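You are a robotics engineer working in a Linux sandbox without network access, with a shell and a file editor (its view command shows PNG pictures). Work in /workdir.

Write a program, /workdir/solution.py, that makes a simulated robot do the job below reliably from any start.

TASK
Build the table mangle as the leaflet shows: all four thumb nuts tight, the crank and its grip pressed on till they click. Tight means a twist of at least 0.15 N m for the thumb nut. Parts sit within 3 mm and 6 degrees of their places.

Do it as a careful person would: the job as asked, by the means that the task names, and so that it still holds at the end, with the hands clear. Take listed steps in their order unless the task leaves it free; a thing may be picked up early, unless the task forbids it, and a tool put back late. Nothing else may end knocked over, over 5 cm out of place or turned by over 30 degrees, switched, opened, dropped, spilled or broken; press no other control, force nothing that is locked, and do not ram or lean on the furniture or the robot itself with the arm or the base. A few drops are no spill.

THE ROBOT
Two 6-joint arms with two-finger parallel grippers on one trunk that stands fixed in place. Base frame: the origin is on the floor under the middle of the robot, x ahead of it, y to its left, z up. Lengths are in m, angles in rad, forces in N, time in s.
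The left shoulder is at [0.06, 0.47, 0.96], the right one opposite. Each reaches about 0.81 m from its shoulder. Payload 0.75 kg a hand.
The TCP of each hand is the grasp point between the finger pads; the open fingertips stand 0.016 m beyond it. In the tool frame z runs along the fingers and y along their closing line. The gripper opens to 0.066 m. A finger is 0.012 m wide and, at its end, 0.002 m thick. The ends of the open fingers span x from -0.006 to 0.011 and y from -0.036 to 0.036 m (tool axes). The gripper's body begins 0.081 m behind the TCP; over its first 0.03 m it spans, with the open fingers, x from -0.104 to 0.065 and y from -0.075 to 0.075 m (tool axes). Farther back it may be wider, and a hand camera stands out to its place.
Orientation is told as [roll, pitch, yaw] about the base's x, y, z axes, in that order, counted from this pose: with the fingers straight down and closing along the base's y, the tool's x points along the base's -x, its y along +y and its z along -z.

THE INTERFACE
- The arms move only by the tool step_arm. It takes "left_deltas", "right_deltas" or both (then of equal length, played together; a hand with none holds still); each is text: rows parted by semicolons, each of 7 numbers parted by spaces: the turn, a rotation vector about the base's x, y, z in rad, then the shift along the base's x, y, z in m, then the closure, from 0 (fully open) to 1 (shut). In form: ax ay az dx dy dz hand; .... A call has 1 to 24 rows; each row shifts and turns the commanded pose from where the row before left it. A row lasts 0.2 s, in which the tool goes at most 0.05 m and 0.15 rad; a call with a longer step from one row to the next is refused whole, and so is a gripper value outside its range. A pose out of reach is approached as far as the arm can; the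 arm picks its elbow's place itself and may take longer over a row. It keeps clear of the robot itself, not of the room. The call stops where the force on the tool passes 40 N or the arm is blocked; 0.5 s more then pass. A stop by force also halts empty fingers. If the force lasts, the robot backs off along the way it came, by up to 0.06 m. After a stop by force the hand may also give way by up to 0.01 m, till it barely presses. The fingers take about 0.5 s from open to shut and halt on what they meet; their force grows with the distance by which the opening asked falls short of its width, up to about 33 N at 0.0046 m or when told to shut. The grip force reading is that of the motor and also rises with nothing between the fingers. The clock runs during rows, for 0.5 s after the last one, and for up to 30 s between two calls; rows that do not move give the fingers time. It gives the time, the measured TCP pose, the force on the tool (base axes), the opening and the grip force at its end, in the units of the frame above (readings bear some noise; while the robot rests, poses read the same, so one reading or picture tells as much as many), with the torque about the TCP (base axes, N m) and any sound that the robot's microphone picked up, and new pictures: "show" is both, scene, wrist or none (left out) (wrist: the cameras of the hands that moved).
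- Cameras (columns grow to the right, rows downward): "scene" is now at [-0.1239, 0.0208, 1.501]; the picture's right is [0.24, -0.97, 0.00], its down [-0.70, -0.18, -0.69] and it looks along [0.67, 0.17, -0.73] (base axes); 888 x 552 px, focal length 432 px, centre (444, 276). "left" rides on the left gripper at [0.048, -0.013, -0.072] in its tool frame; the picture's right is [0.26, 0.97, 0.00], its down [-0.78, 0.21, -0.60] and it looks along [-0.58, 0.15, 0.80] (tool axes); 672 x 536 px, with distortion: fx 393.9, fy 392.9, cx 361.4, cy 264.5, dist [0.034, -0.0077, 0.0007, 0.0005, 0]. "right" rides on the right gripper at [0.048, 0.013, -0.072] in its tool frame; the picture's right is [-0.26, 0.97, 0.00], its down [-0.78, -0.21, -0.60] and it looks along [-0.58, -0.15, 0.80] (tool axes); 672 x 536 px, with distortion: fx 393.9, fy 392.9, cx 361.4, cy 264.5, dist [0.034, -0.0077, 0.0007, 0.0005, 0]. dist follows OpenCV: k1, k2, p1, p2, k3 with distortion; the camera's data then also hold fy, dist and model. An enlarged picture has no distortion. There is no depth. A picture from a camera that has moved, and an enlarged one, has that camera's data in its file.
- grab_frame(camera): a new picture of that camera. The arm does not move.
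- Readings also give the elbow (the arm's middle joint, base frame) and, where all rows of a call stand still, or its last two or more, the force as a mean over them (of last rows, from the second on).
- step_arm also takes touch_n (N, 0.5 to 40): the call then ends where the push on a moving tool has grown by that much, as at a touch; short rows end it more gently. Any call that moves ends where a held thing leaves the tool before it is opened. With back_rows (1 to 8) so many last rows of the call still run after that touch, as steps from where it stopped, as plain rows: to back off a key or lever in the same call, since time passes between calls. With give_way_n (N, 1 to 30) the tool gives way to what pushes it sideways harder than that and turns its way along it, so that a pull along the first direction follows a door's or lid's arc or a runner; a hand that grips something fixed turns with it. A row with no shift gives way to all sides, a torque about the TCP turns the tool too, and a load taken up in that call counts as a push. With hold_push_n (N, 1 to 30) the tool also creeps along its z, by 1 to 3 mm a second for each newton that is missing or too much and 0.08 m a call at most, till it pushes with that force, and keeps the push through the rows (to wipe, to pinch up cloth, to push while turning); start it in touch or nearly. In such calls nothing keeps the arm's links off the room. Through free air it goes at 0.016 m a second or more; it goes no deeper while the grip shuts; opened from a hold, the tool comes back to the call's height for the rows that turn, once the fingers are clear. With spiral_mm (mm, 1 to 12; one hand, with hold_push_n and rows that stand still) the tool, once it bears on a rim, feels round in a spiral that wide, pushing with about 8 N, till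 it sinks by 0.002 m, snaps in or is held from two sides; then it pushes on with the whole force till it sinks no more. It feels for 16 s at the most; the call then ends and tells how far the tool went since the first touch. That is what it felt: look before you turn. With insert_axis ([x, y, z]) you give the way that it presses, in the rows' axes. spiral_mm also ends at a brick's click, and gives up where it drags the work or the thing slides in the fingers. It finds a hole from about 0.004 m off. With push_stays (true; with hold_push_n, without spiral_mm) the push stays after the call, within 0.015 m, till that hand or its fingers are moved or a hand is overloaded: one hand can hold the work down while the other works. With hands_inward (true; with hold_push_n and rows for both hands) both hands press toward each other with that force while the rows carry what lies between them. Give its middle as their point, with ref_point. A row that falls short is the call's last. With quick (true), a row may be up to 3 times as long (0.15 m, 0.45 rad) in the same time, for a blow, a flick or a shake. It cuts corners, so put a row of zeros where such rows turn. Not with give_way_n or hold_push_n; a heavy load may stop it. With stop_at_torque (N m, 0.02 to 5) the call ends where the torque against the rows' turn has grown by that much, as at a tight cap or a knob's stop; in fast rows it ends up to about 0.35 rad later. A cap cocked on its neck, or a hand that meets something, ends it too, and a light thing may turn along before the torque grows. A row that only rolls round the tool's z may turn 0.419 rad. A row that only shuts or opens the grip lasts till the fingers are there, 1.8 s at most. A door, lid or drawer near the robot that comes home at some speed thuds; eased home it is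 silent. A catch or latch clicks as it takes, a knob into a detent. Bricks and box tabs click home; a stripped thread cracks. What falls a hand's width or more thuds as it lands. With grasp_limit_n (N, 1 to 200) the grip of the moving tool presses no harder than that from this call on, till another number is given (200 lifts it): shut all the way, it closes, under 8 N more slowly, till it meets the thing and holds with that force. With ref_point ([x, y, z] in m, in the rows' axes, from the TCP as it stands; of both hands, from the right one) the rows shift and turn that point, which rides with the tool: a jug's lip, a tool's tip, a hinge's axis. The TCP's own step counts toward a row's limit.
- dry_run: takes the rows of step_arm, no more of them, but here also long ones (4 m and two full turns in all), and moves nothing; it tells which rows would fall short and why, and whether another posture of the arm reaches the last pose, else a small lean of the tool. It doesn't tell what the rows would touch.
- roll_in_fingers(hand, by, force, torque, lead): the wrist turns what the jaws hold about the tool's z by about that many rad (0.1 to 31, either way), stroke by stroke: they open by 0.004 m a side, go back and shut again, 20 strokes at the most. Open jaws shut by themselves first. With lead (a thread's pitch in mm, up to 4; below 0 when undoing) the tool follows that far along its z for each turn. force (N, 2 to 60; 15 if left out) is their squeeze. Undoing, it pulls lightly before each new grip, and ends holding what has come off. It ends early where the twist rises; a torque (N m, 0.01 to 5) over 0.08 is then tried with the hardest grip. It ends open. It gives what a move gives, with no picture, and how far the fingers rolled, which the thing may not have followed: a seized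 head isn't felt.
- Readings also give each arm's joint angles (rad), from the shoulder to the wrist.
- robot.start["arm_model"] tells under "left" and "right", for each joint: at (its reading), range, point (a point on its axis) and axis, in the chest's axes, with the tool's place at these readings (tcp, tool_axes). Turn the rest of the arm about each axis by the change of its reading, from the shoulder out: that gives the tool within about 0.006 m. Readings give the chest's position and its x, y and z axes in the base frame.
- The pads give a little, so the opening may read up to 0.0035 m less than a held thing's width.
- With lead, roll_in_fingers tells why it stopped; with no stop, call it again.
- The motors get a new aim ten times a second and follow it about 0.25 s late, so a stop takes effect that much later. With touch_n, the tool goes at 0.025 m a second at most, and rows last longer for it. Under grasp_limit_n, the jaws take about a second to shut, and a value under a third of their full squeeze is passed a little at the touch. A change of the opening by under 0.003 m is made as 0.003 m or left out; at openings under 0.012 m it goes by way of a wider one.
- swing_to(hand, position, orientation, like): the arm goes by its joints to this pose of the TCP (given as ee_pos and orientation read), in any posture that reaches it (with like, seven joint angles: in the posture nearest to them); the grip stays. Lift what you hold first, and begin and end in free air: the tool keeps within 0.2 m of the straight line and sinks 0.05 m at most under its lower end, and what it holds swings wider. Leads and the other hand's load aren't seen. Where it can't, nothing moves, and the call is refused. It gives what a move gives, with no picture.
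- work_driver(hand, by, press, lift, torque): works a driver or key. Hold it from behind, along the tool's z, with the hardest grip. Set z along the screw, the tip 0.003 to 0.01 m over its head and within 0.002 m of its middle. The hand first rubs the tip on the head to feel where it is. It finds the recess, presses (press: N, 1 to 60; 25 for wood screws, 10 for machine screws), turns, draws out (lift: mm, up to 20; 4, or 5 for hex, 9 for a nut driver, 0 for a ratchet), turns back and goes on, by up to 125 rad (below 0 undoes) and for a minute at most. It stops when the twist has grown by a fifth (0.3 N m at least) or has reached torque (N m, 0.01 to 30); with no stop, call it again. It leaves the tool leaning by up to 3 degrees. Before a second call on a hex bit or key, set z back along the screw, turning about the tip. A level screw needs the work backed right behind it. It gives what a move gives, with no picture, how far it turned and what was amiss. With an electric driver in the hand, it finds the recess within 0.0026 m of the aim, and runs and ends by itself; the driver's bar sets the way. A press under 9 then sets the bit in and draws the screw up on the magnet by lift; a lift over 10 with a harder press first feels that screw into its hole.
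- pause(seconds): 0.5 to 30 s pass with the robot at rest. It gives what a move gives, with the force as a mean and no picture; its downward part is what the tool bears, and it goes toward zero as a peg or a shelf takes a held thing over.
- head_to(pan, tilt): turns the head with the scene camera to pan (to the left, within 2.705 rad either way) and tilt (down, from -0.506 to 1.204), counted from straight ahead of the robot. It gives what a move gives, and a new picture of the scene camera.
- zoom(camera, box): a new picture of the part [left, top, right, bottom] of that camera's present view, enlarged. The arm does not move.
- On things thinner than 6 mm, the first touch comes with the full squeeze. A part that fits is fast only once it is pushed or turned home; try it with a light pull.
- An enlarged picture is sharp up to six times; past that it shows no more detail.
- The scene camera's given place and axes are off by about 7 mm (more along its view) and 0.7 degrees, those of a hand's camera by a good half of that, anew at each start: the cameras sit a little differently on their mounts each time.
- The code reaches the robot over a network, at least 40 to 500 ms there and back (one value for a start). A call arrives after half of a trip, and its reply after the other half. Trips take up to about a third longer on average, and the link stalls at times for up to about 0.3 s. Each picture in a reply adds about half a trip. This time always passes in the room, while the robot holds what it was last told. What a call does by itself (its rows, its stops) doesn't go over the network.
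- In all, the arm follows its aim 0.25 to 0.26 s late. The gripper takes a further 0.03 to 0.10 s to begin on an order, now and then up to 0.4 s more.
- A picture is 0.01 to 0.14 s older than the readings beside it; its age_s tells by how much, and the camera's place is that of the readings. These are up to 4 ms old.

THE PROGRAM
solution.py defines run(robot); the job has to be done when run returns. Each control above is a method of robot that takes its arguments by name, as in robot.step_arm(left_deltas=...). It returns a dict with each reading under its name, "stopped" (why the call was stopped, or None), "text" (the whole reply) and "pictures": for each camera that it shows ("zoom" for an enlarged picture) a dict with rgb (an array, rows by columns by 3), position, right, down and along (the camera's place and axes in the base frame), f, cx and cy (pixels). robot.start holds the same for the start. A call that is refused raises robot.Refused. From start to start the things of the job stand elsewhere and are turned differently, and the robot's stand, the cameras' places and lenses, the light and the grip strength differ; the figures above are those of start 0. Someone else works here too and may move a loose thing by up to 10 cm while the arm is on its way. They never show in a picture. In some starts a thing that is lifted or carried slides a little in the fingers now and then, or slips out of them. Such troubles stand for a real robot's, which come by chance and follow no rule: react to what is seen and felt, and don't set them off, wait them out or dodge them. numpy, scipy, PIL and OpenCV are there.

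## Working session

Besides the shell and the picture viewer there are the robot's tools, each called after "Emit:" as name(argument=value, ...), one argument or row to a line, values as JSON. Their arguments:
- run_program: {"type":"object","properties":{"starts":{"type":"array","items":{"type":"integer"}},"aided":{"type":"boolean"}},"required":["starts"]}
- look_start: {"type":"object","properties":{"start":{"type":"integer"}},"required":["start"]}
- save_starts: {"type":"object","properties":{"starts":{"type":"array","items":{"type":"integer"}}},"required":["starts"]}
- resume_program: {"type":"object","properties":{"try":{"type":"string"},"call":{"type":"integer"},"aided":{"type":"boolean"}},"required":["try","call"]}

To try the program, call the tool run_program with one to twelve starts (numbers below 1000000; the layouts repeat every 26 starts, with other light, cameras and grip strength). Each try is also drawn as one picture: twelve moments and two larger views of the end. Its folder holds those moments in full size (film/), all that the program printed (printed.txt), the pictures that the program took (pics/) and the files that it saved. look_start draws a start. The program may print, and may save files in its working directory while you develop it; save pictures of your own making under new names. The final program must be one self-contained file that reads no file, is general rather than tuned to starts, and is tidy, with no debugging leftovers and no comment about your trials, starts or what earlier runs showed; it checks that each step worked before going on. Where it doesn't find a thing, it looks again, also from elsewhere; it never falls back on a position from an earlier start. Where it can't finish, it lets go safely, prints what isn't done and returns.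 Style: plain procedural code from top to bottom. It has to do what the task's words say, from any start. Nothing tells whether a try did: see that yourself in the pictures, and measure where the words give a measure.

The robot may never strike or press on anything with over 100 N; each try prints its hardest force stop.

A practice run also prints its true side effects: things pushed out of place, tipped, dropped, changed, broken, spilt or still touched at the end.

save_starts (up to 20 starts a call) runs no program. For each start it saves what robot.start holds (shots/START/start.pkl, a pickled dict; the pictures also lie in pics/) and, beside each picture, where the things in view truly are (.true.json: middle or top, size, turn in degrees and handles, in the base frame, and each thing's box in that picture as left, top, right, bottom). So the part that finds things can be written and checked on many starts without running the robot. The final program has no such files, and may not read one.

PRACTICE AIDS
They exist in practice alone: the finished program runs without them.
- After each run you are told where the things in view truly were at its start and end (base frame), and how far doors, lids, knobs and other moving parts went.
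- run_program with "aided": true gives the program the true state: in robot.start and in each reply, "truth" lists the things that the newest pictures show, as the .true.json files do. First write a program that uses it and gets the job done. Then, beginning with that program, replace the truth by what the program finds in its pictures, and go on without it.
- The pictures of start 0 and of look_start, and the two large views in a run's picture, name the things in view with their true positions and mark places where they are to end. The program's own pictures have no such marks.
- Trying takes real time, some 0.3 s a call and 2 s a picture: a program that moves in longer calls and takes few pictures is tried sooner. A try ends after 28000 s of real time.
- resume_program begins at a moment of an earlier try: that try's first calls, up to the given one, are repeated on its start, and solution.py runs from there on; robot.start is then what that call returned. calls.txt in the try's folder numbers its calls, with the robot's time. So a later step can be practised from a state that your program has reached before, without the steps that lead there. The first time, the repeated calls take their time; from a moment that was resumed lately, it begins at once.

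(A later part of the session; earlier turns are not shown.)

View /workdir/pics/m.png

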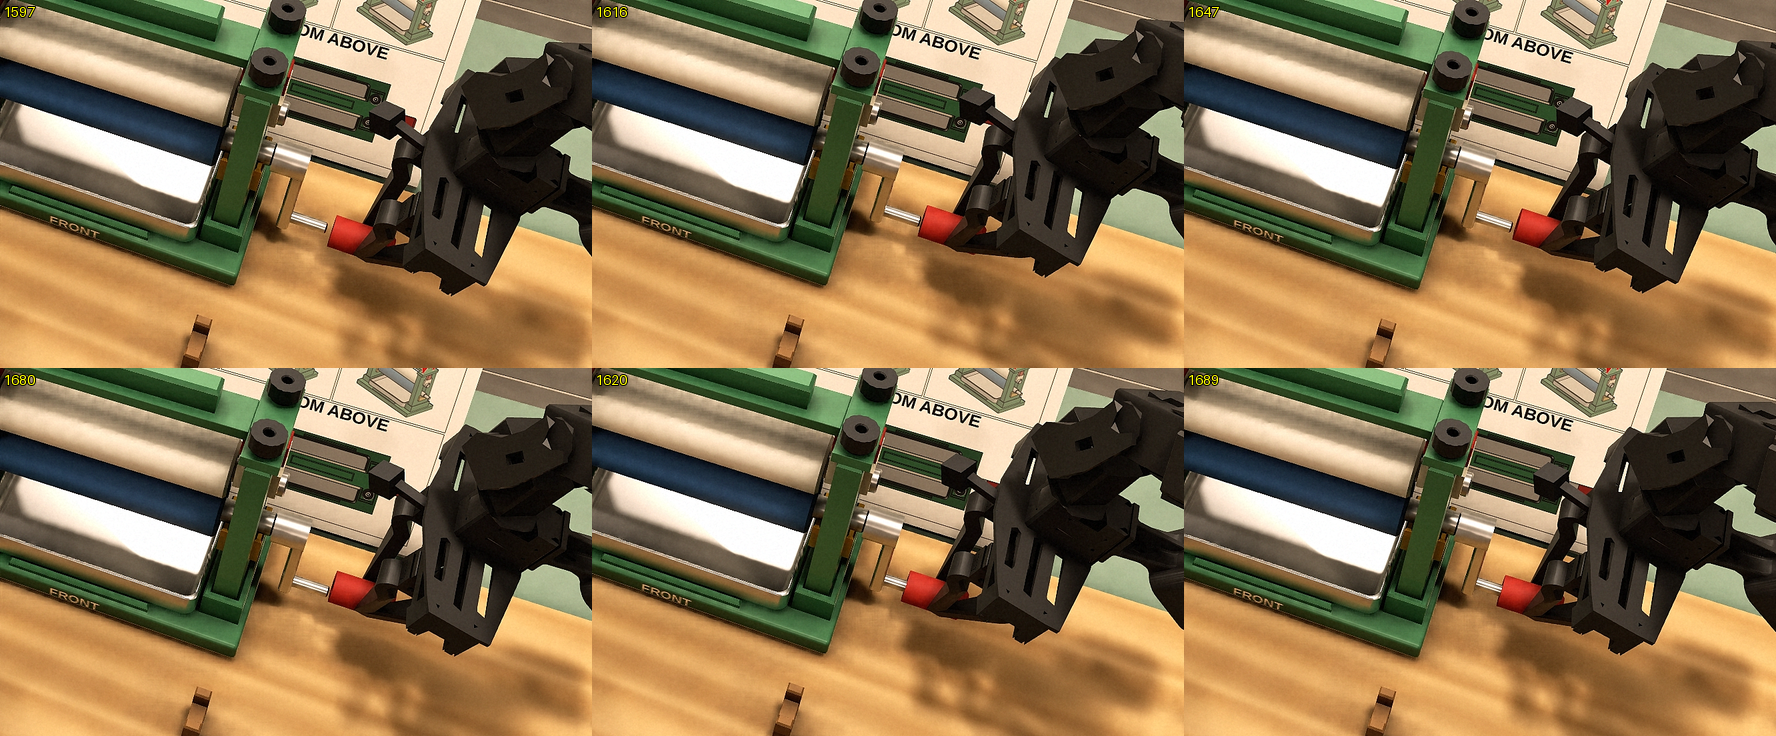

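```bash
cd /workdir; wc -l src/*.py; cat src/10_math.py src/20_models.py src/25_parts.py
```

```text
   211 src/10_math.py
    93 src/20_models.py
    80 src/25_parts.py
   271 src/30_vision.py
   190 src/40_find.py
   278 src/50_arm.py
   122 src/55_look.py
   269 src/60_plan.py
   157 src/70_survey.py
   160 src/80_handle.py
   109 src/83_nuts.py
    77 src/84_crank.py
   290 src/85_mount.py
    18 src/99_run.py
   111 src/devtail.py
    93 src/exp.py
    35 src/explib.py
    33 src/kin0.py
  2597 total
"""Builds the table mangle from the parts on the bench.

Every part has a solid model. Pictures are matched against the models' edges, which tells where
the parts lie, where the hands truly are and how a part sits in the fingers.
"""
import os
from itertools import product

os.environ.setdefault("OPENBLAS_NUM_THREADS", "1")

import cv2
import numpy as np
from scipy.linalg import block_diag
from scipy.sparse import csr_matrix
from scipy.spatial import ConvexHull, cKDTree

cv2.setNumThreads(1)
MM = 0.001
DEG = np.pi / 180
X, Y, Z = np.eye(3)
EDGE_KEYS = ("points", "along", "n1", "n2", "sharp", "length", "rank")


# ---------------------------------------------------------------- poses (4 x 4 matrices)

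def unit(v):
    v = np.asarray(v, float)
    return v / np.maximum(np.linalg.norm(v, axis=-1, keepdims=True), 1e-12)


def norm(v):
    return float(np.linalg.norm(v))


def turn(vector):
    """The rotation matrix of a rotation vector."""
    return cv2.Rodrigues(np.asarray(vector, float))[0]


def turn_vector(R):
    axis = np.array([R[2, 1] - R[1, 2], R[0, 2] - R[2, 0], R[1, 0] - R[0, 1]]) / 2
    sine, cosine = norm(axis), (np.trace(R) - 1) / 2
    if sine < 1e-4 and cosine < 0:
        return cv2.Rodrigues(np.ascontiguousarray(R))[0].ravel()
    return axis * (np.arctan2(sine, cosine) / sine if sine > 1e-9 else 1.0)


def turn_between(a, b):
    """The shortest rotation that takes direction a to direction b."""
    axis = np.cross(a, b)
    if norm(axis) < 1e-9:
        axis = np.cross(a, X if abs(a[0]) < 0.9 else Y)
    return turn(unit(axis) * angle_between(a, b))


def angle_between(a, b):
    return float(np.arccos(np.clip(unit(a) @ unit(b), -1, 1)))


def pose(at=(0, 0, 0), R=None):
    T = np.eye(4)
    T[:3, 3] = at
    if R is not None:
        T[:3, :3] = R
    return T


def spot(x, y, z, R=None):
    """A pose given in millimetres."""
    return pose(np.array([x, y, z]) * MM, R)


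def inverse(T):
    return pose(-T[:3, :3].T @ T[:3, 3], T[:3, :3].T)


def carry(T, points):
    return np.asarray(points) @ T[:3, :3].T + T[:3, 3]


def nudge(step, pivot):
    """The motion that turns by step[3:] about the pivot and shifts it by step[:3]."""
    R = turn(step[3:])
    return pose(pivot + step[:3] - R @ pivot, R)


def step_of(motion, pivot):
    return np.r_[carry(motion, pivot) - pivot, turn_vector(motion[:3, :3])]


def about(point, vector):
    """The motion that turns by a rotation vector about a point."""
    return nudge(np.r_[0, 0, 0, vector], point)


def spread(shift, angle):
    """The covariance of a step, from its deviations in mm and degrees (one or three of each)."""
    return np.diag(np.r_[np.ones(3) * shift * MM, np.ones(3) * angle * DEG] ** 2)


# ---------------------------------------------------------------- solid models

def solid(corners):
    """The convex hull of corners (mm): its planes, and its edges with their two face normals."""
    corners = np.unique(np.round(np.asarray(corners, float), 6), axis=0) * MM
    hull = ConvexHull(corners)
    edges = []
    for face, (triangle, neighbours) in enumerate(zip(hull.simplices, hull.neighbors)):
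        for k, other in enumerate(neighbours):
            n1, n2 = hull.equations[face, :3], hull.equations[other, :3]
            if other > face and n1 @ n2 < 0.9999:
                edges.append([corners[triangle[k - 1]], corners[triangle[k - 2]], n1, n2])
    distinct = np.unique(np.round(hull.equations, 4) + 0.0, axis=0, return_index=True)[1]
    return {"planes": hull.equations[distinct], "corners": corners[hull.vertices], "edges": np.array(edges)}


def block(x, y, z, top=0.0, foot=0.0, corner=0.0):
    """A box between the given bounds, its top, foot and upright corners bevelled."""
    def outline(inset, height):
        (x0, x1), (y0, y1) = sorted(x), sorted(y)
        arc = np.linspace(0, np.pi / 2, 5)
        radius = max(corner - inset, 0.0)
        keep = inset + radius
        return [(cx + sx * radius * np.cos(a), cy + sy * radius * np.sin(a), height) for a in arc
                for cx, sx in ((x0 + keep, -1), (x1 - keep, 1)) for cy, sy in ((y0 + keep, -1), (y1 - keep, 1))]
    return solid(outline(foot, z[0]) + outline(0, z[0] + foot) + outline(0, z[1] - top) + outline(top, z[1]))


def circle(radius, centre, axis):
    count = 48 if radius > 12 else 32 if radius > 5 else 20
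    a = np.arange(count)[:, None] * 2 * np.pi / count
    u = unit(np.cross(axis, X if abs(axis[0]) < 0.9 else Y))
    return np.asarray(centre) + radius * 1.003 * (np.cos(a) * u + np.sin(a) * np.cross(axis, u))


def rod(radius, ends, axis=Z, at=(0, 0, 0), bevels=(0, 0)):
    """A cylinder along an axis through a point, its two ends bevelled."""
    (a, b), (p, q) = ends, bevels
    profile = [(radius - p, a), (radius, a + p), (radius, b - q), (radius - q, b)]
    return solid(np.vstack([circle(r, np.asarray(at) + h * axis, axis) for r, h in profile]))


def mark(outline, normal):
    """The edges of a closed outline (mm) on a face, such as the rim of a hole."""
    outline = np.asarray(outline, float) * MM
    return np.array([[a, b, normal, normal] for a, b in zip(outline, np.roll(outline, 1, 0))])


def hole(radius, centre, normal):
    return mark(circle(radius, centre, normal), normal)


def square(x, y, z):
    return mark([(x[0], y[0], z), (x[1], y[0], z), (x[1], y[1], z), (x[0], y[1], z)], Z)


def depth_in(body, points):
    """How deep points lie in a solid (below zero: outside)."""
    return -(points @ body["planes"][:, :3].T + body["planes"][:, 3]).max(axis=1)


def wire(solids, spacing):
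    """Points along all edges of the solids, for finding collisions."""
    points = np.vstack([np.linspace(a, b, int(norm(b - a) / (spacing * MM)) + 2) for body in solids for a, b in body["edges"][:, :2]])
    return points[np.unique(np.round(points / (spacing * MM)), axis=0, return_index=True)[1]]


def shape(solids, marks=(), spacing=1.0):
    """A model: solids, and points along those of their edges that no other solid covers."""
    rows = []
    for index, edges in enumerate([body["edges"] for body in solids] + list(marks)):
        lengths = np.linalg.norm(edges[:, 1] - edges[:, 0], axis=1)
        counts = np.maximum(1, np.round(lengths / (spacing * MM))).astype(int)
        share = np.concatenate([(np.arange(n) + 0.5) / n for n in counts])[:, None]
        a, b, n1, n2 = np.repeat(edges, counts, axis=0).transpose(1, 0, 2)
        points, free = a + share * (b - a), np.ones(len(a), bool)
        for other in solids[:index] + solids[index + 1:] if index < len(solids) else []:
            for out, back in ((n1, n2), (n2, n1)):
                free &= depth_in(other, points + 0.1 * MM * (out - 0.5 * unit(back - out * (out * back).sum(1)[:, None]))) < 0
        sharp = ((n1 * n2).sum(1) < 0.9) | (index >= len(solids))
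        rows.append(np.c_[points, unit(b - a), n1, n2, sharp, np.repeat(lengths / counts, counts)][free])
    rows = np.vstack(rows)
    corners = np.vstack([body["corners"] for body in solids])
    low, high = corners.min(0), corners.max(0)
    return {"solids": solids, "points": rows[:, :3], "along": rows[:, 3:6], "n1": rows[:, 6:9], "n2": rows[:, 9:12],
            "sharp": rows[:, 12] > 0, "length": rows[:, 13], "rank": np.arange(len(rows)) * 0.6180339887 % 1,
            "corners": corners, "wire": wire(solids, 2 * spacing), "low": low, "high": high, "middle": (low + high) / 2, "radius": norm(high - low) / 2}


def middle_of(thing):
    return carry(thing["pose"], thing["shape"]["middle"])


def gap_between(a, b, limit):
    """About how far two things are apart (below zero: how deep they overlap), limit at the most."""
    for p, q in ((a, b), (b, a)):
        middle = carry(inverse(q["pose"]), middle_of(p))
        if norm(middle - np.clip(middle, q["shape"]["low"], q["shape"]["high"])) > p["shape"]["radius"] + limit:
            return limit
    for p, q in ((a, b), (b, a)):
        points = carry(inverse(q["pose"]) @ p["pose"], p["shape"]["wire"])
        points = points[np.all((points > q["shape"]["low"] - limit) & (points < q["shape"]["high"] + limit), axis=1)]
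        for body in q["shape"]["solids"] if len(points) else ():
            limit = min(limit, -depth_in(body, points).max())
    return limit


def gap_to(thing, others, limit):
    for other in others:
        limit = gap_between(thing, other, max(limit, 0.0)) if limit > 0 else limit
    return limit


# ---------------------------------------------------------------- the bench, the parts and the hands (mm)
# Parts are drawn as they stand in the finished mangle: x to the back, y to the left, z up.

BOTH = (-1, 1)
PIN = np.array([0, -21.7, -51.6])


def span(half, middle=0.0):
    return middle - half, middle + half


def frame_leg(side):
    return solid([(side * x, s * y, z) for s in BOTH for x, y, z in (
        (8.6, 8, 36), (36, 8, 36), (8.6, 8, 141.2), (36, 8, 141.2), (9.8, 6.8, 143), (34.8, 6.8, 143))])


def roller(stub):
    return shape([rod(20, span(80), Y, bevels=(2, 2)), rod(8, (80, 113), Y), rod(8, (-113, -80), Y)]
                 + [rod(4, (-133, -113), Y, bevels=(0.5, 0))] * stub, spacing=1.5)


def crank(*more):
    return shape([rod(11, (-22, 0), Y), block(span(6.6), (-21.7, -14.4), (-58, -6), foot=0.7, corner=0.7), rod(3.9, (-46, -21.7), Y, PIN * Z, (0.6, 0)), *more],
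                 [hole(5.3, (0, 0, 0), Y), hole(5.3, (0, -22, 0), -Y)], spacing=0.7)


def pan():
    """The pan: four walls, a floor, and the edges of its rounded outline."""
    walls = [block(span(0.7, s * 48.3), span(77), (0, 19.6)) for s in BOTH] + [block(span(48), span(0.7, s * 77.3), (0, 19.6)) for s in BOTH]
    hull = shape([block(span(49), span(78), (0, 19.6), foot=1.3, corner=5)], spacing=1.5)
    return dict(shape(walls + [block(span(48), span(77), (0, 1.5))], spacing=2), **{key: hull[key] for key in EDGE_KEYS})


def finger(side):
    """A finger, its pad in the plane y = 0. Only the outline near its tip is matched in pictures."""
    wedge = solid([(x, side * y, 16) for x in (-1.55, 8.35) for y in (0.14, 1.86)]
                  + [(x, side * y, -36) for x in (-19.8, 18.75) for y in (5.1, 24.7)])
    root = solid([(x, side * y, z) for z, xs, ys in ((-36, (-20, 20), (5, 26)), (-42, (-27, 27), (5, 31)), (-52, (-28, 28), (5, 33)),
                                                     (-70, (-24, 24), (5, 33))) for x in xs for y in ys])
    model = shape([wedge, root], spacing=0.8)
    keep = model["points"][:, 2] > -22 * MM
    return dict(model, **{key: model[key][keep] for key in EDGE_KEYS if key != "sharp"}, sharp=np.zeros(keep.sum(), bool))


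SHAPES = {
    "board": shape([block((-230.4, 69.8), span(369.8), (-10, 0))], spacing=3),
    "holders": shape(
        [block(span(43, 5.2), span(15, y), (0, 14.1)) for y in (255, 330)]
        + [block(span(3.3, x + s * 12.4), span(4.9, y), (0, 26.3), top=0.6) for x in (-121.2, -191.2) for y in (-100, 100) for s in BOTH]
        + [block(span(9.1, x), span(4.9, y), (0, 16)) for x in (-121.2, -191.2) for y in (-100, 100)]
        + [rod(4.6, (0, 9.4), at=(35.3, -347, 0)), block((-18.4, -8.8), span(7.8, -347), (0, 13.5))],
        [square(span(37, 5.2), span(9, y), 14.11) for y in (255, 330)], spacing=1.5),
    "base": shape(
        [block(span(59.8), span(112.3), (3.5, 16.2), top=1.5, corner=1.6)]
        + [block(span(41.6), span(13.5, s * 95), (16.2, 36), top=1.3) for s in BOTH]
        + [block(span(2, s * 53.3), span(49.7), (16.2, 21.2), top=1) for s in BOTH],
        [square(span(37.6), span(9.5, s * 95), 36.01) for s in BOTH], spacing=1.5),
    "drip pan": pan(),
    "frame": shape([block(span(36), span(8), (0, 36))] + [frame_leg(s) for s in BOTH]
                   + [rod(3, (143, 158), at=(s * 24, 0, 0), bevels=(0, 0.9)) for s in BOTH], spacing=1.0),
    "lower bearing": shape(
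        [block(span(8.05), span(13.6), (0, 15.9))]
        + [block((s * 8.05, s * 16), (t * 8.6, t * 13.6), (0, 15.9)) for s in BOTH for t in BOTH]
        + [block((s * 8.6, s * 16), (t * 8.6, t * 13.6), (15.9, 22.7), top=1.2) for s in BOTH for t in BOTH], spacing=0.7),
    "upper bearing": shape(
        [block(span(8.05), span(13.6), (6.8, 22.8)), rod(3, (22.8, 31.8), bevels=(0, 0.9))]
        + [block((s * 8.05, s * 16), (t * 8.6, t * 13.6), (6.8, 22.8)) for s in BOTH for t in BOTH]
        + [block((s * 8.6, s * 16), (t * 8.6, t * 13.6), (0, 6.8), foot=1.2) for s in BOTH for t in BOTH], spacing=0.7),
    "drive roller": roller(1),
    "top roller": roller(0),
    "buffer": shape([block(span(7.9), span(13.9), (0, 17.6))], [hole(3.85, (0, 0, 17.6), Z), hole(3.85, (0, 0, 0), -Z)], spacing=0.7),
    "top bar": shape(
        [block(span(35.9), (s * 83.1, s * 106.9), (0, 7.8)) for s in BOTH]
        + [block(span(14.7), span(83.1), (0, 7.7)), block(span(8), span(61.5), (7.7, 26), top=2)],
        [hole(3.95, (s * 24, t * 95, 7.8), Z) for s in BOTH for t in BOTH], spacing=1.2),
    "thumb nut": shape([rod(8.05, (0, 3.8)), rod(10.8, (3.8, 14.9))], [hole(3.95, (0, 0, 14.9), Z), hole(3.95, (0, 0, 0), -Z)], spacing=0.7),
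    "crank": crank(),
    "grip": shape([rod(11, (-40, 0), Y, bevels=(2.5, 0))], [hole(5.1, (0, 0, 0), Y)], spacing=0.7),
    "crank with grip": crank(rod(11, (-41, -1), Y, PIN, (2.5, 0))),
    "table": shape([block((-236, 330), span(388), (-40, -10))], spacing=8),
    "leaflet": shape([solid([(x + back, y, z) for x, z in ((84, -10), (176, 288)) for y in (-232, 204) for back in (0, 40)])], spacing=8),
    "palm": shape([block((-36, 40), span(76), (-94, -66)), block((42, 66), span(12), (-91, -68)), block((-28, 28), span(28), (-140, -94)),
                   solid([(x, y, z) for y in span(29) for x, z in ((-28, -108), (-28, -125), (-66, -128), (-106, -107), (-93, -83), (-55, -100))])],
                  spacing=4),
    "wrist": shape([block(span(38), span(36), (-222, -135))], spacing=6),
    "forearm": shape([block(span(30), span(38), (-110, 15)), block(span(27), span(30), (-300, -110))], spacing=8),
    "upper arm": shape([block((-65, 35), span(45), (0, 340))], spacing=12),
    "platform": shape([block((-300, 183), span(700), (-170, -124))] + [rod(72, (-124, 25), at=(60, s * 470, 0)) for s in BOTH], spacing=8),
    "left finger": finger(1),
    "right finger": finger(-1),
}


# ---------------------------------------------------------------- what is known of each kind of part

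def spins(axis, count):
    return [turn(axis * 2 * np.pi * k / count) for k in range(count)]


def around(axis, centres, width, depth, cost=0.0):
    """Pinches across a cylinder, from all sides."""
    return [(centre, R @ X, width, depth, cost) for centre in centres for R in spins(axis, 24)[:12]]


# count; colour; the turns that leave it looking the same; the directions that point down when it
# lies stably; where its holder keeps it; and its pinches: middle (mm), closing line, width (mm), how
# far the fingertips pass that middle (mm), cost.
KINDS = {
    "drip pan": dict(
        count=1, colour="steel", same=spins(Z, 2), downs=[-Z], homes=[],
        pinches=[((s * 48.3, y, 10), X, 1.4, 2, abs(y) / 60) for s in BOTH for y in (-55, -28, 0, 28, 55)]
        + [((x, s * 77.3, 10), Y, 1.4, 2, 0.7 + abs(x) / 60) for s in BOTH for x in (-25, 0, 25)]),
    "frame": dict(
        count=2, colour="green", same=spins(Z, 2), downs=[-Z, Y], homes=[spot(5.2, y, 0) for y in (255, 330)],
        pinches=[((s * 21, 0, z), Y, 16, 2, cost) for s in BOTH for z, cost in ((110, 0), (95, 0.2))]),
    "lower bearing": dict(
        count=2, colour="brass", same=spins(Z, 2), downs=[-Z, Z, Y, X], homes=[],
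        pinches=[((0, 0, 8.5), Y, 27.2, 1, 0), ((0, 0, 9.5), X, 16.1, 1, 1), ((0, 0, 5), Y, 27.2, 1, 0.5)]
        + [((s * 10, 0, 13), Y, 27.2, 1, 2) for s in BOTH] + [((0, s * 11, 12), X, 32, 1, 2.5) for s in BOTH]),
    "upper bearing": dict(
        count=2, colour="cream", same=spins(Z, 2), downs=[-Z, Y, X], homes=[],
        pinches=[((0, 0, 14), Y, 27.2, 1, 0), ((0, 0, 16), X, 16.1, 1, 1), ((0, 0, 18), Y, 27.2, 1, 0.7)]
        + [((s * 10, 0, 14), Y, 27.2, 1, 2) for s in BOTH] + [((0, s * 11, 14), X, 32, 1, 2.5) for s in BOTH]),
    "drive roller": dict(
        count=1, colour="blue", same=spins(Y, 24), axis=Y, downs=[-Z], homes=[spot(-191.2, 0, 24)],
        pinches=[pinch for y in (-28, -14, 0, 14, 28) for pinch in around(Y, [(0, y, 0)], 40, 5, abs(y) / 25)]),
    "top roller": dict(
        count=1, colour="cream", same=spins(Y, 24), axis=Y, downs=[-Z], homes=[spot(-121.2, 0, 24)],
        pinches=[pinch for y in (-28, -14, 0, 14, 28) for pinch in around(Y, [(0, y, 0)], 40, 5, abs(y) / 25)]),
    "buffer": dict(
        count=2, colour="red", same=spins(Z, 2) + [turn(np.pi * X), turn(np.pi * Y)], downs=[-Z, X, Y], homes=[],
        pinches=[((0, 0, 8.8), Y, 27.8, 1, 0), ((0, 0, 8.8), X, 15.8, 1, 0.3), ((0, 0, 8.8), Z, 17.6, 1, 0.3)]),
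    "top bar": dict(
        count=1, colour="green", same=spins(Z, 2), downs=[-Z], homes=[],
        pinches=[((0, y, 15), X, 16, 1, abs(y) / 25) for y in (-30, -15, 0, 15, 30)]),
    "thumb nut": dict(
        count=4, colour="black", same=spins(Z, 24), axis=Z, downs=[-Z, Z, X], homes=[],
        pinches=around(Z, [(0, 0, 9)], 21.6, 1.5)),
    "crank": dict(
        count=1, colour="steel", same=[np.eye(3)], downs=[unit([1, 0, -0.076]), unit([-1, 0, -0.076]), Y],
        homes=[spot(35.3, -347, 0, np.column_stack([-Y, -Z, X]))],
        pinches=around(Y, [(0, -11, 0)], 22, 2.5) + around(Y, [(0, -7, 0)], 22, 2.5, 0.4) + around(Y, [(0, -4.5, 0)], 22, 2.5, 1)
        + around(Y, [(0, -31, -51.7)], 7.8, 1.5, 2.5) + [((0, -18, -22), X, 13.2, 2, 2), ((0, -18, -24), Y, 7.3, 3, 2)]),
    "grip": dict(
        count=1, colour="red", same=spins(Y, 24), axis=Y, downs=[-Z, Y], homes=[],
        pinches=around(Y, [(0, -22, 0)], 22, 2.5) + around(Y, [(0, -29, 0)], 22, 2.5, 0.4)),
}


def thing_at(name, T, **more):
    return dict(name=name, shape=SHAPES[name], pose=T, **more)


def centred(name, R, middle):
    """The pose of a part that is turned by R and has its middle at the given point."""
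    return pose(middle - R @ SHAPES[name]["middle"], R)


def lying_turns(name, count):
    """The orientations in which a part lies stably, count to a full turn about the vertical."""
    kind = KINDS[name]
    return [yaw @ turn_between(down, -Z) for down in kind["downs"]
            for yaw in spins(Z, count)[:1 if abs(kind.get("axis", 0 * Z) @ down) > 0.9 else count]]


def turn_apart(name, A, B):
    """The angle between two orientations of a part, its symmetry aside."""
    kind = KINDS[name]
    if "axis" in kind:
        return angle_between(A @ kind["axis"], B @ kind["axis"])
    return min(norm(turn_vector(A.T @ B @ same)) for same in kind["same"])
```

```bash
cd /workdir; cat src/50_arm.py src/55_look.py
```

```text
# ---------------------------------------------------------------- the arms
# All poses are in the bench's frame: the base frame, shifted to the middle of the mangle's base.

UPPER_ARM, ARM_BEND, FOREARM, HAND = 0.30585, 0.19595, 0.3, 0.2
JOINT_RANGE = np.array([[-3.0, 3.0], [-1.78, 1.2], [0.25, 3.05], [-2.9, 2.9], [0.12, 2.15], [-2.9, 2.9]])
JOINT_FRICTION = np.array([1.8, 21.5, 5.5, 2, 3.5, 2]) * 1e-3
JOINT_STIFFNESS = np.array([160, 200, 200, 65, 125, 15.0])
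JOINT_NOISE = np.array([1.0, 2.2, 2.2, 1.2, 1.5, 1.2]) * 1e-3
FINGERS_DOWN = np.diag([-1.0, 1.0, -1.0])
OPENING = 0.066
TIP = np.array([3.4, 0, 16]) * MM

# The readings are off by a part that is fixed in the bench's frame, a part that is fixed in the
# tool's frame, and a part that wanders as the arm moves. Pictures keep an estimate of all three.
WANDER = spread(3, 0.7)
FIRST_ERROR = block_diag(spread(11, 2), spread(2.5, 2.7), WANDER)


def new_hand(side, start):
    chest = np.array(start["chest position"])
    hand = {"side": side, "sign": -1 if side == "left" else 1, "shoulder": chest + start["arm_model"][side]["point"][1],
            "error": np.zeros(18), "cov": FIRST_ERROR.copy(), "friction": JOINT_FRICTION.copy(), "way": np.zeros(6),
            "closure": 1 - min(start[side + "_grip_width"] / OPENING, 1), "held": None, "width": start[side + "_grip_width"]}
    hand["q"] = np.array(start[side + "_joint angles"])[[0, 1, 3, 4, 5, 6]]
    hand["aim"], hand["read"] = hand["q"].copy(), told_pose(start, side)
    hand["mount"] = inverse(hand["read"]) @ view_of(start["pictures"][side])["told"]
    return hand


def told_pose(reply, side):
    roll, pitch, yaw = reply[side + "_orientation"]
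    return pose(reply[side + "_ee_pos"], turn(yaw * Z) @ turn(pitch * Y) @ turn(roll * X) @ FINGERS_DOWN)


def links(hand, q):
    """The poses of the upper arm, the forearm and the tool, and how each joint moves the tool."""
    s = hand["sign"]
    waist = turn(s * q[0] * Z)
    upper, bent = waist @ turn((q[1] + ARM_BEND) * Y), waist @ turn((q[1] + q[2]) * Y)
    elbow = hand["shoulder"] + upper[:, 2] * UPPER_ARM
    wrist, rolled = elbow + bent[:, 2] * FOREARM, bent @ turn(s * q[3] * Z)
    R = rolled @ turn(q[4] * Y) @ turn(s * q[5] * Z)
    tcp = wrist + R[:, 2] * HAND
    axes = np.array([s * Z, waist[:, 1], waist[:, 1], s * bent[:, 2], rolled[:, 1], s * R[:, 2]])
    levers = tcp - np.array([hand["shoulder"], hand["shoulder"], elbow, wrist, wrist, wrist])
    return pose(hand["shoulder"], upper), pose(wrist, rolled), pose(tcp, R), np.vstack([np.cross(axes, levers).T, axes.T])


def truly(hand, read):
    """Where the tool truly is when it reads so."""
    fixed, own, wander = hand["error"].reshape(3, 6)
    R = read[:3, :3]
    return pose(read[:3, 3] + fixed[:3] + wander[:3] + R @ own[:3], turn(fixed[3:] + wander[3:]) @ R @ turn(own[3:]))


def tool(hand):
    return truly(hand, hand["read"])


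def joints_for(hand, T):
    """The joint angles that truly put the tool at the poses T, and how much of the reach is left."""
    fixed, own, wander = hand["error"].reshape(3, 6)
    R = turn(-fixed[3:] - wander[3:]) @ T[..., :3, :3] @ turn(-own[3:])
    return joints_reading(hand, T[..., :3, 3] - fixed[:3] - wander[:3] - R @ own[:3], R)


def joints_reading(hand, point, R):
    """The joint angles at which the tool reads so, and how much of the reach is left."""
    wrist = point - HAND * R[..., 2] - hand["shoulder"]
    distance, heading = np.linalg.norm(wrist, axis=-1), np.arctan2(wrist[..., 1], wrist[..., 0])
    bend = np.arccos(np.clip((distance ** 2 - UPPER_ARM ** 2 - FOREARM ** 2) / (2 * UPPER_ARM * FOREARM), -1, 1))
    lean = np.arccos(wrist[..., 2] / distance) - np.arctan2(FOREARM * np.sin(bend), UPPER_ARM + FOREARM * np.cos(bend))
    ch, sh, cp, sp = np.cos(heading), np.sin(heading), np.cos(lean + bend), np.sin(lean + bend)
    M = np.stack([np.stack(row, axis=-1) for row in ((cp * ch, cp * sh, -sp), (-sh, ch, 0 * ch), (sp * ch, sp * sh, cp))], axis=-2) @ R
    s = hand["sign"]
    q = np.stack([s * heading, lean - ARM_BEND, bend + ARM_BEND, s * np.arctan2(M[..., 1, 2], M[..., 0, 2]),
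                  np.arccos(np.clip(M[..., 2, 2], -1, 1)), s * np.arctan2(M[..., 2, 1], -M[..., 2, 0])], axis=-1)
    return q, UPPER_ARM + FOREARM - distance


def reachable(hand, T):
    """The joint angles for one pose, or None."""
    q, left = joints_for(hand, T)
    return q if left > MM and np.all((q > JOINT_RANGE[:, 0]) & (q < JOINT_RANGE[:, 1])) else None


def error_map(hand):
    R = hand["read"][:3, :3]
    return np.hstack([np.eye(6), block_diag(R, R), np.eye(6)])


def rig_of(hand):
    return {"pivot": tool(hand)[:3, 3], "cov": error_map(hand) @ hand["cov"] @ error_map(hand).T}


def learn_error(hand, step, cov):
    """Takes in that a picture found the tool this step from where it was thought to be."""
    before, H = rig_of(hand)["cov"], error_map(hand)
    gain = hand["cov"] @ H.T @ np.linalg.inv(before)
    wanted = nudge(step, tool(hand)[:3, 3]) @ tool(hand)
    for _ in range(2):
        hand["error"] += gain @ step_of(wanted @ inverse(tool(hand)), tool(hand)[:3, 3])
    hand["cov"] -= gain @ (before - cov) @ gain.T
    hand["cov"][12:, 12:] += spread(0.25, 0.08)
    carry_along(hand)


def carry_along(hand):
    thing = hand["held"]
    if thing:
        T = tool(hand) @ hand["grasp"]
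        R = block_diag(*[T[:3, :3] @ thing["pose"][:3, :3].T] * 2)
        thing.update(pose=T, cov=R @ thing["cov"] @ R.T)


def take_readings(cell, reply):
    """Notes the sounds and the arms' readings. The joint angles are rounded; the tool's position refines them."""
    cell["sounds"] += str(reply.get("heard", ""))
    for side, hand in cell["hands"].items():
        if side + "_ee_pos" in reply:
            q = np.array(reply[side + "_joint angles"])[[0, 1, 3, 4, 5, 6]]
            _, _, read, J = links(hand, q)
            finer = np.array(reply[side + "_ee_pos"]) - cell["origin"] - read[:3, 3]
            q = q + J[:3].T @ np.linalg.solve(J[:3] @ J[:3].T + 0.12 * np.eye(3), finer)
            read = links(hand, q)[2]
            kept = np.exp(-norm((q - hand["q"]) * [1, 1, 1, 0.5, 0.5, 0.3]) / 1.2)
            fade = np.r_[np.ones(12), np.full(6, kept)]
            hand["error"] *= fade
            hand["cov"] = hand["cov"] * np.outer(fade, fade)
            hand["cov"][12:, 12:] += (1 - kept ** 2) * WANDER
            hand.update(q=q, read=read, width=reply[side + "_grip_width"], wrench=np.r_[reply[side + "_contact_force"], reply[side + "_wrist_torque"]])
            carry_along(hand)
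    return reply


def bodies(hand, q=None, width=None, T=None):
    """The arm's parts as things, the fingers first."""
    q, width = hand["q"] if q is None else q, hand["width"] if width is None else width
    upper, forearm, read, _ = links(hand, q)
    T = truly(hand, read) if T is None else T
    fix = T @ inverse(read)
    return [thing_at("left finger", T @ pose(Y * width / 2), rides=True), thing_at("right finger", T @ pose(-Y * width / 2), rides=True),
            thing_at("palm", T, rides=True), thing_at("wrist", T, rides=True),
            thing_at("forearm", fix @ forearm, rides=True), thing_at("upper arm", upper)]


def commanded(hand, q):
    """The command that holds the arm in a posture: it lies above it by as much as the arm sags."""
    reach = norm((links(hand, q)[1][:3, 3] - hand["shoulder"])[:2])
    return links(hand, q - [0, 0.053 * reach, 0.005, 0, 0, 0])[2]


def send(cell, hand, aims, closures=None, **options):
    """Plays one row for each aim (joint angles), or several rows where the step is too long for one."""
    rows, last, pace = [], hand["aim"], 3.1 if options.get("quick") else 1.0
    for aim, closure in zip(aims, closures or [hand["closure"]] * len(aims)):
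        A, B = commanded(hand, last), commanded(hand, aim)
        count = 1 + int(max(norm(B[:3, 3] - A[:3, 3]) / 0.042, np.abs(aim - last).sum() / 0.4, norm(turn_vector(B[:3, :3] @ A[:3, :3].T)) / 0.135) / pace)
        for k in range(1, count + 1):
            B = commanded(hand, last + (aim - last) * k / count)
            rows.append(" ".join("%.7f" % v for v in (*turn_vector(B[:3, :3] @ A[:3, :3].T), *(B[:3, 3] - A[:3, 3]), closure)))
            A = B
        last, hand["closure"] = aim, closure
    hand["aim"] = last.copy()
    return play(cell, hand, rows, **options)


def play(cell, hand, rows, **options):
    calls = -(-len(rows) // 24)
    for k in range(calls):
        part = rows[k * len(rows) // calls:(k + 1) * len(rows) // calls]
        reply = take_readings(cell, cell["robot"].step_arm(**{hand["side"] + "_deltas": "; ".join(part)}, **options))
        if reply["stopped"]:
            hand["aim"] = hand["q"].copy()
            break
    return reply


def friction_of(hand, q):
    """How far each joint trails its aim. The shoulder's friction grows with the load on it."""
    upper, forearm, _, _ = links(hand, q)
    load = 1.15 if hand["held"] and hand["held"]["shape"]["radius"] > 0.07 else 1.0
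    return hand["friction"] * np.r_[1, load * (0.25 + 1.5 * norm((forearm - upper)[:2, 3])), 1, 1, 1, 1]


def follow(cell, hand, path, contact=False, **options):
    """Takes the joints along a path, one row for each of its points, leading each by its friction."""
    start, aims, way = hand["q"], [], np.zeros(6)
    for before, q in zip([start] + list(path), path):
        way = np.where(np.abs(q - before) > 2e-5, np.sign(q - before), way)
        aims.append(q + way * friction_of(hand, q))
    reply = send(cell, hand, aims + [aims[-1]] * 2 + [path[-1]], **options)
    if not reply["stopped"] and not contact:
        short = (path[-1] - hand["q"]) * way
        stuck = (np.abs(hand["q"] - start) < 1e-3) & (short > 1e-3)
        if np.abs(path[-1] - start).max() < 0.25:
            reversed_ = way * hand["way"] < 0
            hand["friction"] = np.clip(hand["friction"] + 0.08 * reversed_ * np.clip(short, -0.012, 0.012), 0.6 * JOINT_FRICTION, 1.8 * JOINT_FRICTION)
        hand["aim"] = np.where(way != 0, hand["q"] - way * stuck * 0.15 * hand["friction"], hand["aim"])
        hand["way"] = np.where(way != 0, way, hand["way"])
    return reply


def relax(cell, hand):
    """Takes back what the aim lies beyond the tool."""
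    return send(cell, hand, [hand["q"].copy()])


def trace(cell, hand, poses, **options):
    """Moves the tool through the poses, as far as it reaches."""
    offset, path = hand["q"] - joints_for(hand, tool(hand))[0], []
    for T in poses:
        q = reachable(hand, T)
        if q is None:
            break
        path.append(q + offset)
    return follow(cell, hand, path, **options) if path else None


def glide(cell, hand, goal, pace=8 * MM, pivot=None, **options):
    """Moves the tool to a goal so that the pivot, by default the tool's own point, goes along a straight line."""
    T = tool(hand)
    pivot = T[:3, 3] if pivot is None else pivot
    step = step_of(goal @ inverse(T), pivot)
    count = 1 + int(max(norm(step[:3]), norm(step[3:]) * 0.1) / pace)
    return trace(cell, hand, [nudge(step * k / count, pivot) @ T for k in range(1, count + 1)], **options)


def misfit(hand, goal, point, lever, loose):
    """The weights and the weighted step from the tool to a goal. Along loose a miss matters less."""
    T = tool(hand)
    arm = carry(T, point) - T[:3, 3]
    weights = block_diag(np.eye(3) - 0.7 * np.outer(loose, loose), np.diag(np.ones(3) * lever))
    weights[:3, 3:] = weights[:3, :3] @ np.cross(np.eye(3), arm).T
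    return weights, weights @ step_of(goal @ inverse(T), T[:3, 3])


def correct(cell, hand, goal, point=TIP, lever=0.03, loose=Z):
    """One small move toward a goal, by just those joints whose moving gains more than it scatters."""
    weights, miss = misfit(hand, goal, point, lever, loose)
    J, best = weights @ links(hand, hand["q"])[3], (miss @ miss, None)
    for chosen in range(1, 64):
        moving = np.array([chosen >> k & 1 for k in range(6)], bool)
        change = np.zeros(6)
        change[moving] = np.linalg.solve(J[:, moving].T @ J[:, moving] + 2e-4 * np.eye(moving.sum()), J[:, moving].T @ miss)
        cost = np.sum((miss - J @ change) ** 2) + np.sum((J * JOINT_NOISE)[:, moving] ** 2) * 0.6 + 2e-4 * change @ change
        if cost < best[0]:
            best = (cost, change)
    if best[1] is not None:
        hand["aim"] = np.where(best[1] != 0, hand["aim"], hand["q"])
        follow(cell, hand, [hand["q"] + best[1]])
    return best[1] is not None


def settle(cell, hand, goal, tolerance, point=TIP, lever=0.03, loose=Z):
    """Corrects till the readings put the tool within the tolerance of a goal."""
    for _ in range(5):
        if norm(misfit(hand, goal, point, lever, loose)[1]) < tolerance or not correct(cell, hand, goal, point, lever, loose):
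            break
    return norm(misfit(hand, goal, point, lever, loose)[1])


def push(cell, hand, force, point):
    """Aims so far beyond where the tool is that the soft joints put a force on a point."""
    torque = links(hand, hand["q"])[3].T @ np.r_[force, np.cross(point - tool(hand)[:3, 3], force)]
    aim = hand["q"] + torque / JOINT_STIFFNESS + 0.7 * np.sign(torque) * friction_of(hand, hand["q"])
    return send(cell, hand, [(hand["aim"] + aim) / 2, aim, aim, aim])


def closure_for(width):
    return float(np.clip(1 - width / OPENING, 0, 1))


def set_fingers(cell, hand, width, **options):
    hand["closure"] = closure_for(width)
    return play(cell, hand, ["0 0 0 0 0 0 %.4f" % hand["closure"]], **options)


# ---------------------------------------------------------------- looking

# A hand's camera sees too little of these, so the head looks at them too.
LONG_PARTS = ("drip pan", "drive roller", "top roller", "top bar")
BASE_DRIFT = spread((0.06, 0.06, 0.002), (0.002, 0.002, 0.02))


def screens_of(cell, but=None):
    """What can stand in the way of a camera or a hand, apart from the parts and their holders."""
    arms = [dict(body, rides=False) for hand in cell["hands"].values() if hand is not but for body in bodies(hand)]
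    return [thing_at("table", np.eye(4)), thing_at("leaflet", np.eye(4)), thing_at("platform", pose(cell["chest"] - cell["origin"]))] + arms


def fixed(things):
    return [{key: value for key, value in thing.items() if key != "cov"} for thing in things]


def among(thing, things):
    return any(thing is other for other in things)


def without(things, *these):
    return [thing for thing in things if not among(thing, these)]


def widened(item, factor):
    return dict(item, cov=item["cov"] * factor ** 2)


def hand_view(cell, hand):
    reply = take_readings(cell, cell["robot"].grab_frame(camera=hand["side"]))
    return dict(view_of(reply["pictures"][hand["side"]]), pose=tool(hand) @ hand["mount"], rides=True)


def scene_view(cell, points, margin=12):
    """An enlarged picture from the head of the space around the points."""
    pixels = project(cell["scene"], points)[0]
    middle, half = (pixels.max(0) + pixels.min(0)) / 2, (pixels.max(0) - pixels.min(0)) / 2 + margin
    size = np.array(cell["scene"]["size"])
    half = size * np.clip((half / size).max(), 1 / 12, 0.5)
    middle = np.clip(middle, half, size - half)
    reply = take_readings(cell, cell["robot"].zoom(camera="scene", box=[int(round(v)) for v in (*(middle - half), *(middle + half))]))
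    view = view_of(reply["pictures"]["zoom"])
    return dict(view, pose=cell["scene"]["fix"] @ view["told"])


def calibrate_mount(cell, hand):
    """Finds from the fingers' outlines how the camera truly sits on the hand."""
    view = dict(hand_view(cell, hand), pose=hand["mount"])
    fingers = [dict(body, rides=False) for body in bodies(hand, T=np.eye(4))[:2]]
    fit = search(view, fingers, rig={"pivot": hand["mount"][:3, 3], "cov": spread(4.5, 0.4)}, count=6)
    if fit["score"] > 0.45:
        hand["mount"] = fit["views"][0]["pose"]
    return fit["score"] > 0.45


def slip_of(hand, shift, angle):
    """The covariance of the held part's step when it slides (mm) and pivots (degrees) between the pads."""
    R = tool(hand)[:3, :3]
    lever = np.eye(6)
    lever[:3, 3:] = np.cross(np.eye(3), middle_of(hand["held"]) - carry(tool(hand), TIP)).T
    lever = lever @ block_diag(R, R)
    return lever @ spread(shift * np.array([1, 0.06, 1]), angle * np.array([0.15, 1, 0.15])) @ lever.T


def find_held(view, hand, others):
    """The fit of the held part, searched for more widely where it shows less well than it did."""
    part = hand["held"]
    fit, prior = search(view, [part], others), part
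    if fit["score"] < max(0.5, part["best"] - 0.07):
        slipped = dict(part, cov=part["cov"] + slip_of(hand, 8, 8))
        wide = scatter([view], slipped, others)
        if wide["score"] > fit["score"] + 0.05:
            fit, prior = wide, slipped
    part["best"] = max(fit["score"], part["best"] - 0.02)
    return fit, prior


def look(cell, hand, focus=()):
    """Takes a picture and learns from it where the hand, what it holds and the things near it are.

    The things in focus are searched for one by one. Each thing's "score" and "count" then tell how
    well and how much of it the picture showed. Gives the view, or None if the bench wasn't recognised.
    """
    view, held, rig = hand_view(cell, hand), hand["held"], rig_of(hand)
    screens = screens_of(cell, hand) + [dict(body, margin=0.6 * MM) for body in bodies(hand, T=tool(hand))[:2]]
    things = [thing for thing in cell["things"] if thing is held or among(thing, focus) or in_view(view, thing)]
    priors, steps, in_hand = list(things), np.zeros((len(things) + 1, 6)), []
    for k, thing in enumerate(things):
        if thing is held:
            fit, priors[k] = find_held(view, hand, screens + without(things, held))
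            steps[k + 1], in_hand = fit["steps"][1], fixed(fit["things"])
    marks = fixed(without(things, held))
    fit = search(view, marks, screens + in_hand, rig)
    for factor in (2, 4):
        if fit["score"] < 0.36:
            wide = search(view, marks, screens + in_hand, widened(rig, factor), count=6)
            if wide["score"] > fit["score"] + 0.06:
                fit = wide
                hand["cov"] *= factor ** 2 / (rig_of(hand)["cov"][0, 0] / rig["cov"][0, 0])
    if fit["score"] < 0.2:
        return None
    steps[0], aligned = fit["steps"][0], dict(fit["views"][0], rides=False)
    for k, thing in enumerate(things):
        if among(thing, focus):
            others = [ridden(t, fit["lift"]) for t in screens + in_hand] + without(things, held, thing)
            steps[k + 1] = search(aligned, [thing], others)["steps"][1]
    long_parts = [t for t in things if t["name"] in LONG_PARTS and (t is held or among(t, focus) and not t.get("mounted"))
                  or t["name"] == "crank" and t.get("mounted") and among(t, focus)]
    views = [view] + [dict(scene_view(cell, carry(t["pose"], t["shape"]["corners"])), screens=bodies(hand, T=tool(hand))[2:]) for t in long_parts]
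    fit = match(views, priors, screens, rig_of(hand), (12, 7, 4) if long_parts else (7, 4), steps)
    learn_error(hand, fit["steps"][0], fit["covs"][0])
    for k, thing in enumerate(things):
        thing.update(score=fit["scores"][k], count=fit["counts"][k])
        if "cov" in thing and thing["count"] >= 15 and thing["score"] > 0.28:
            drift = BASE_DRIFT if thing["name"] == "base" else spread(0.15, 0.2 * min(1, 0.03 / thing["shape"]["radius"]))
            thing.update(pose=fit["things"][k]["pose"], cov=fit["covs"][k + 1] + drift)
            if thing is held:
                hand["grasp"] = inverse(tool(hand)) @ thing["pose"]
    return dict(fit["views"][0], rides=False)
```

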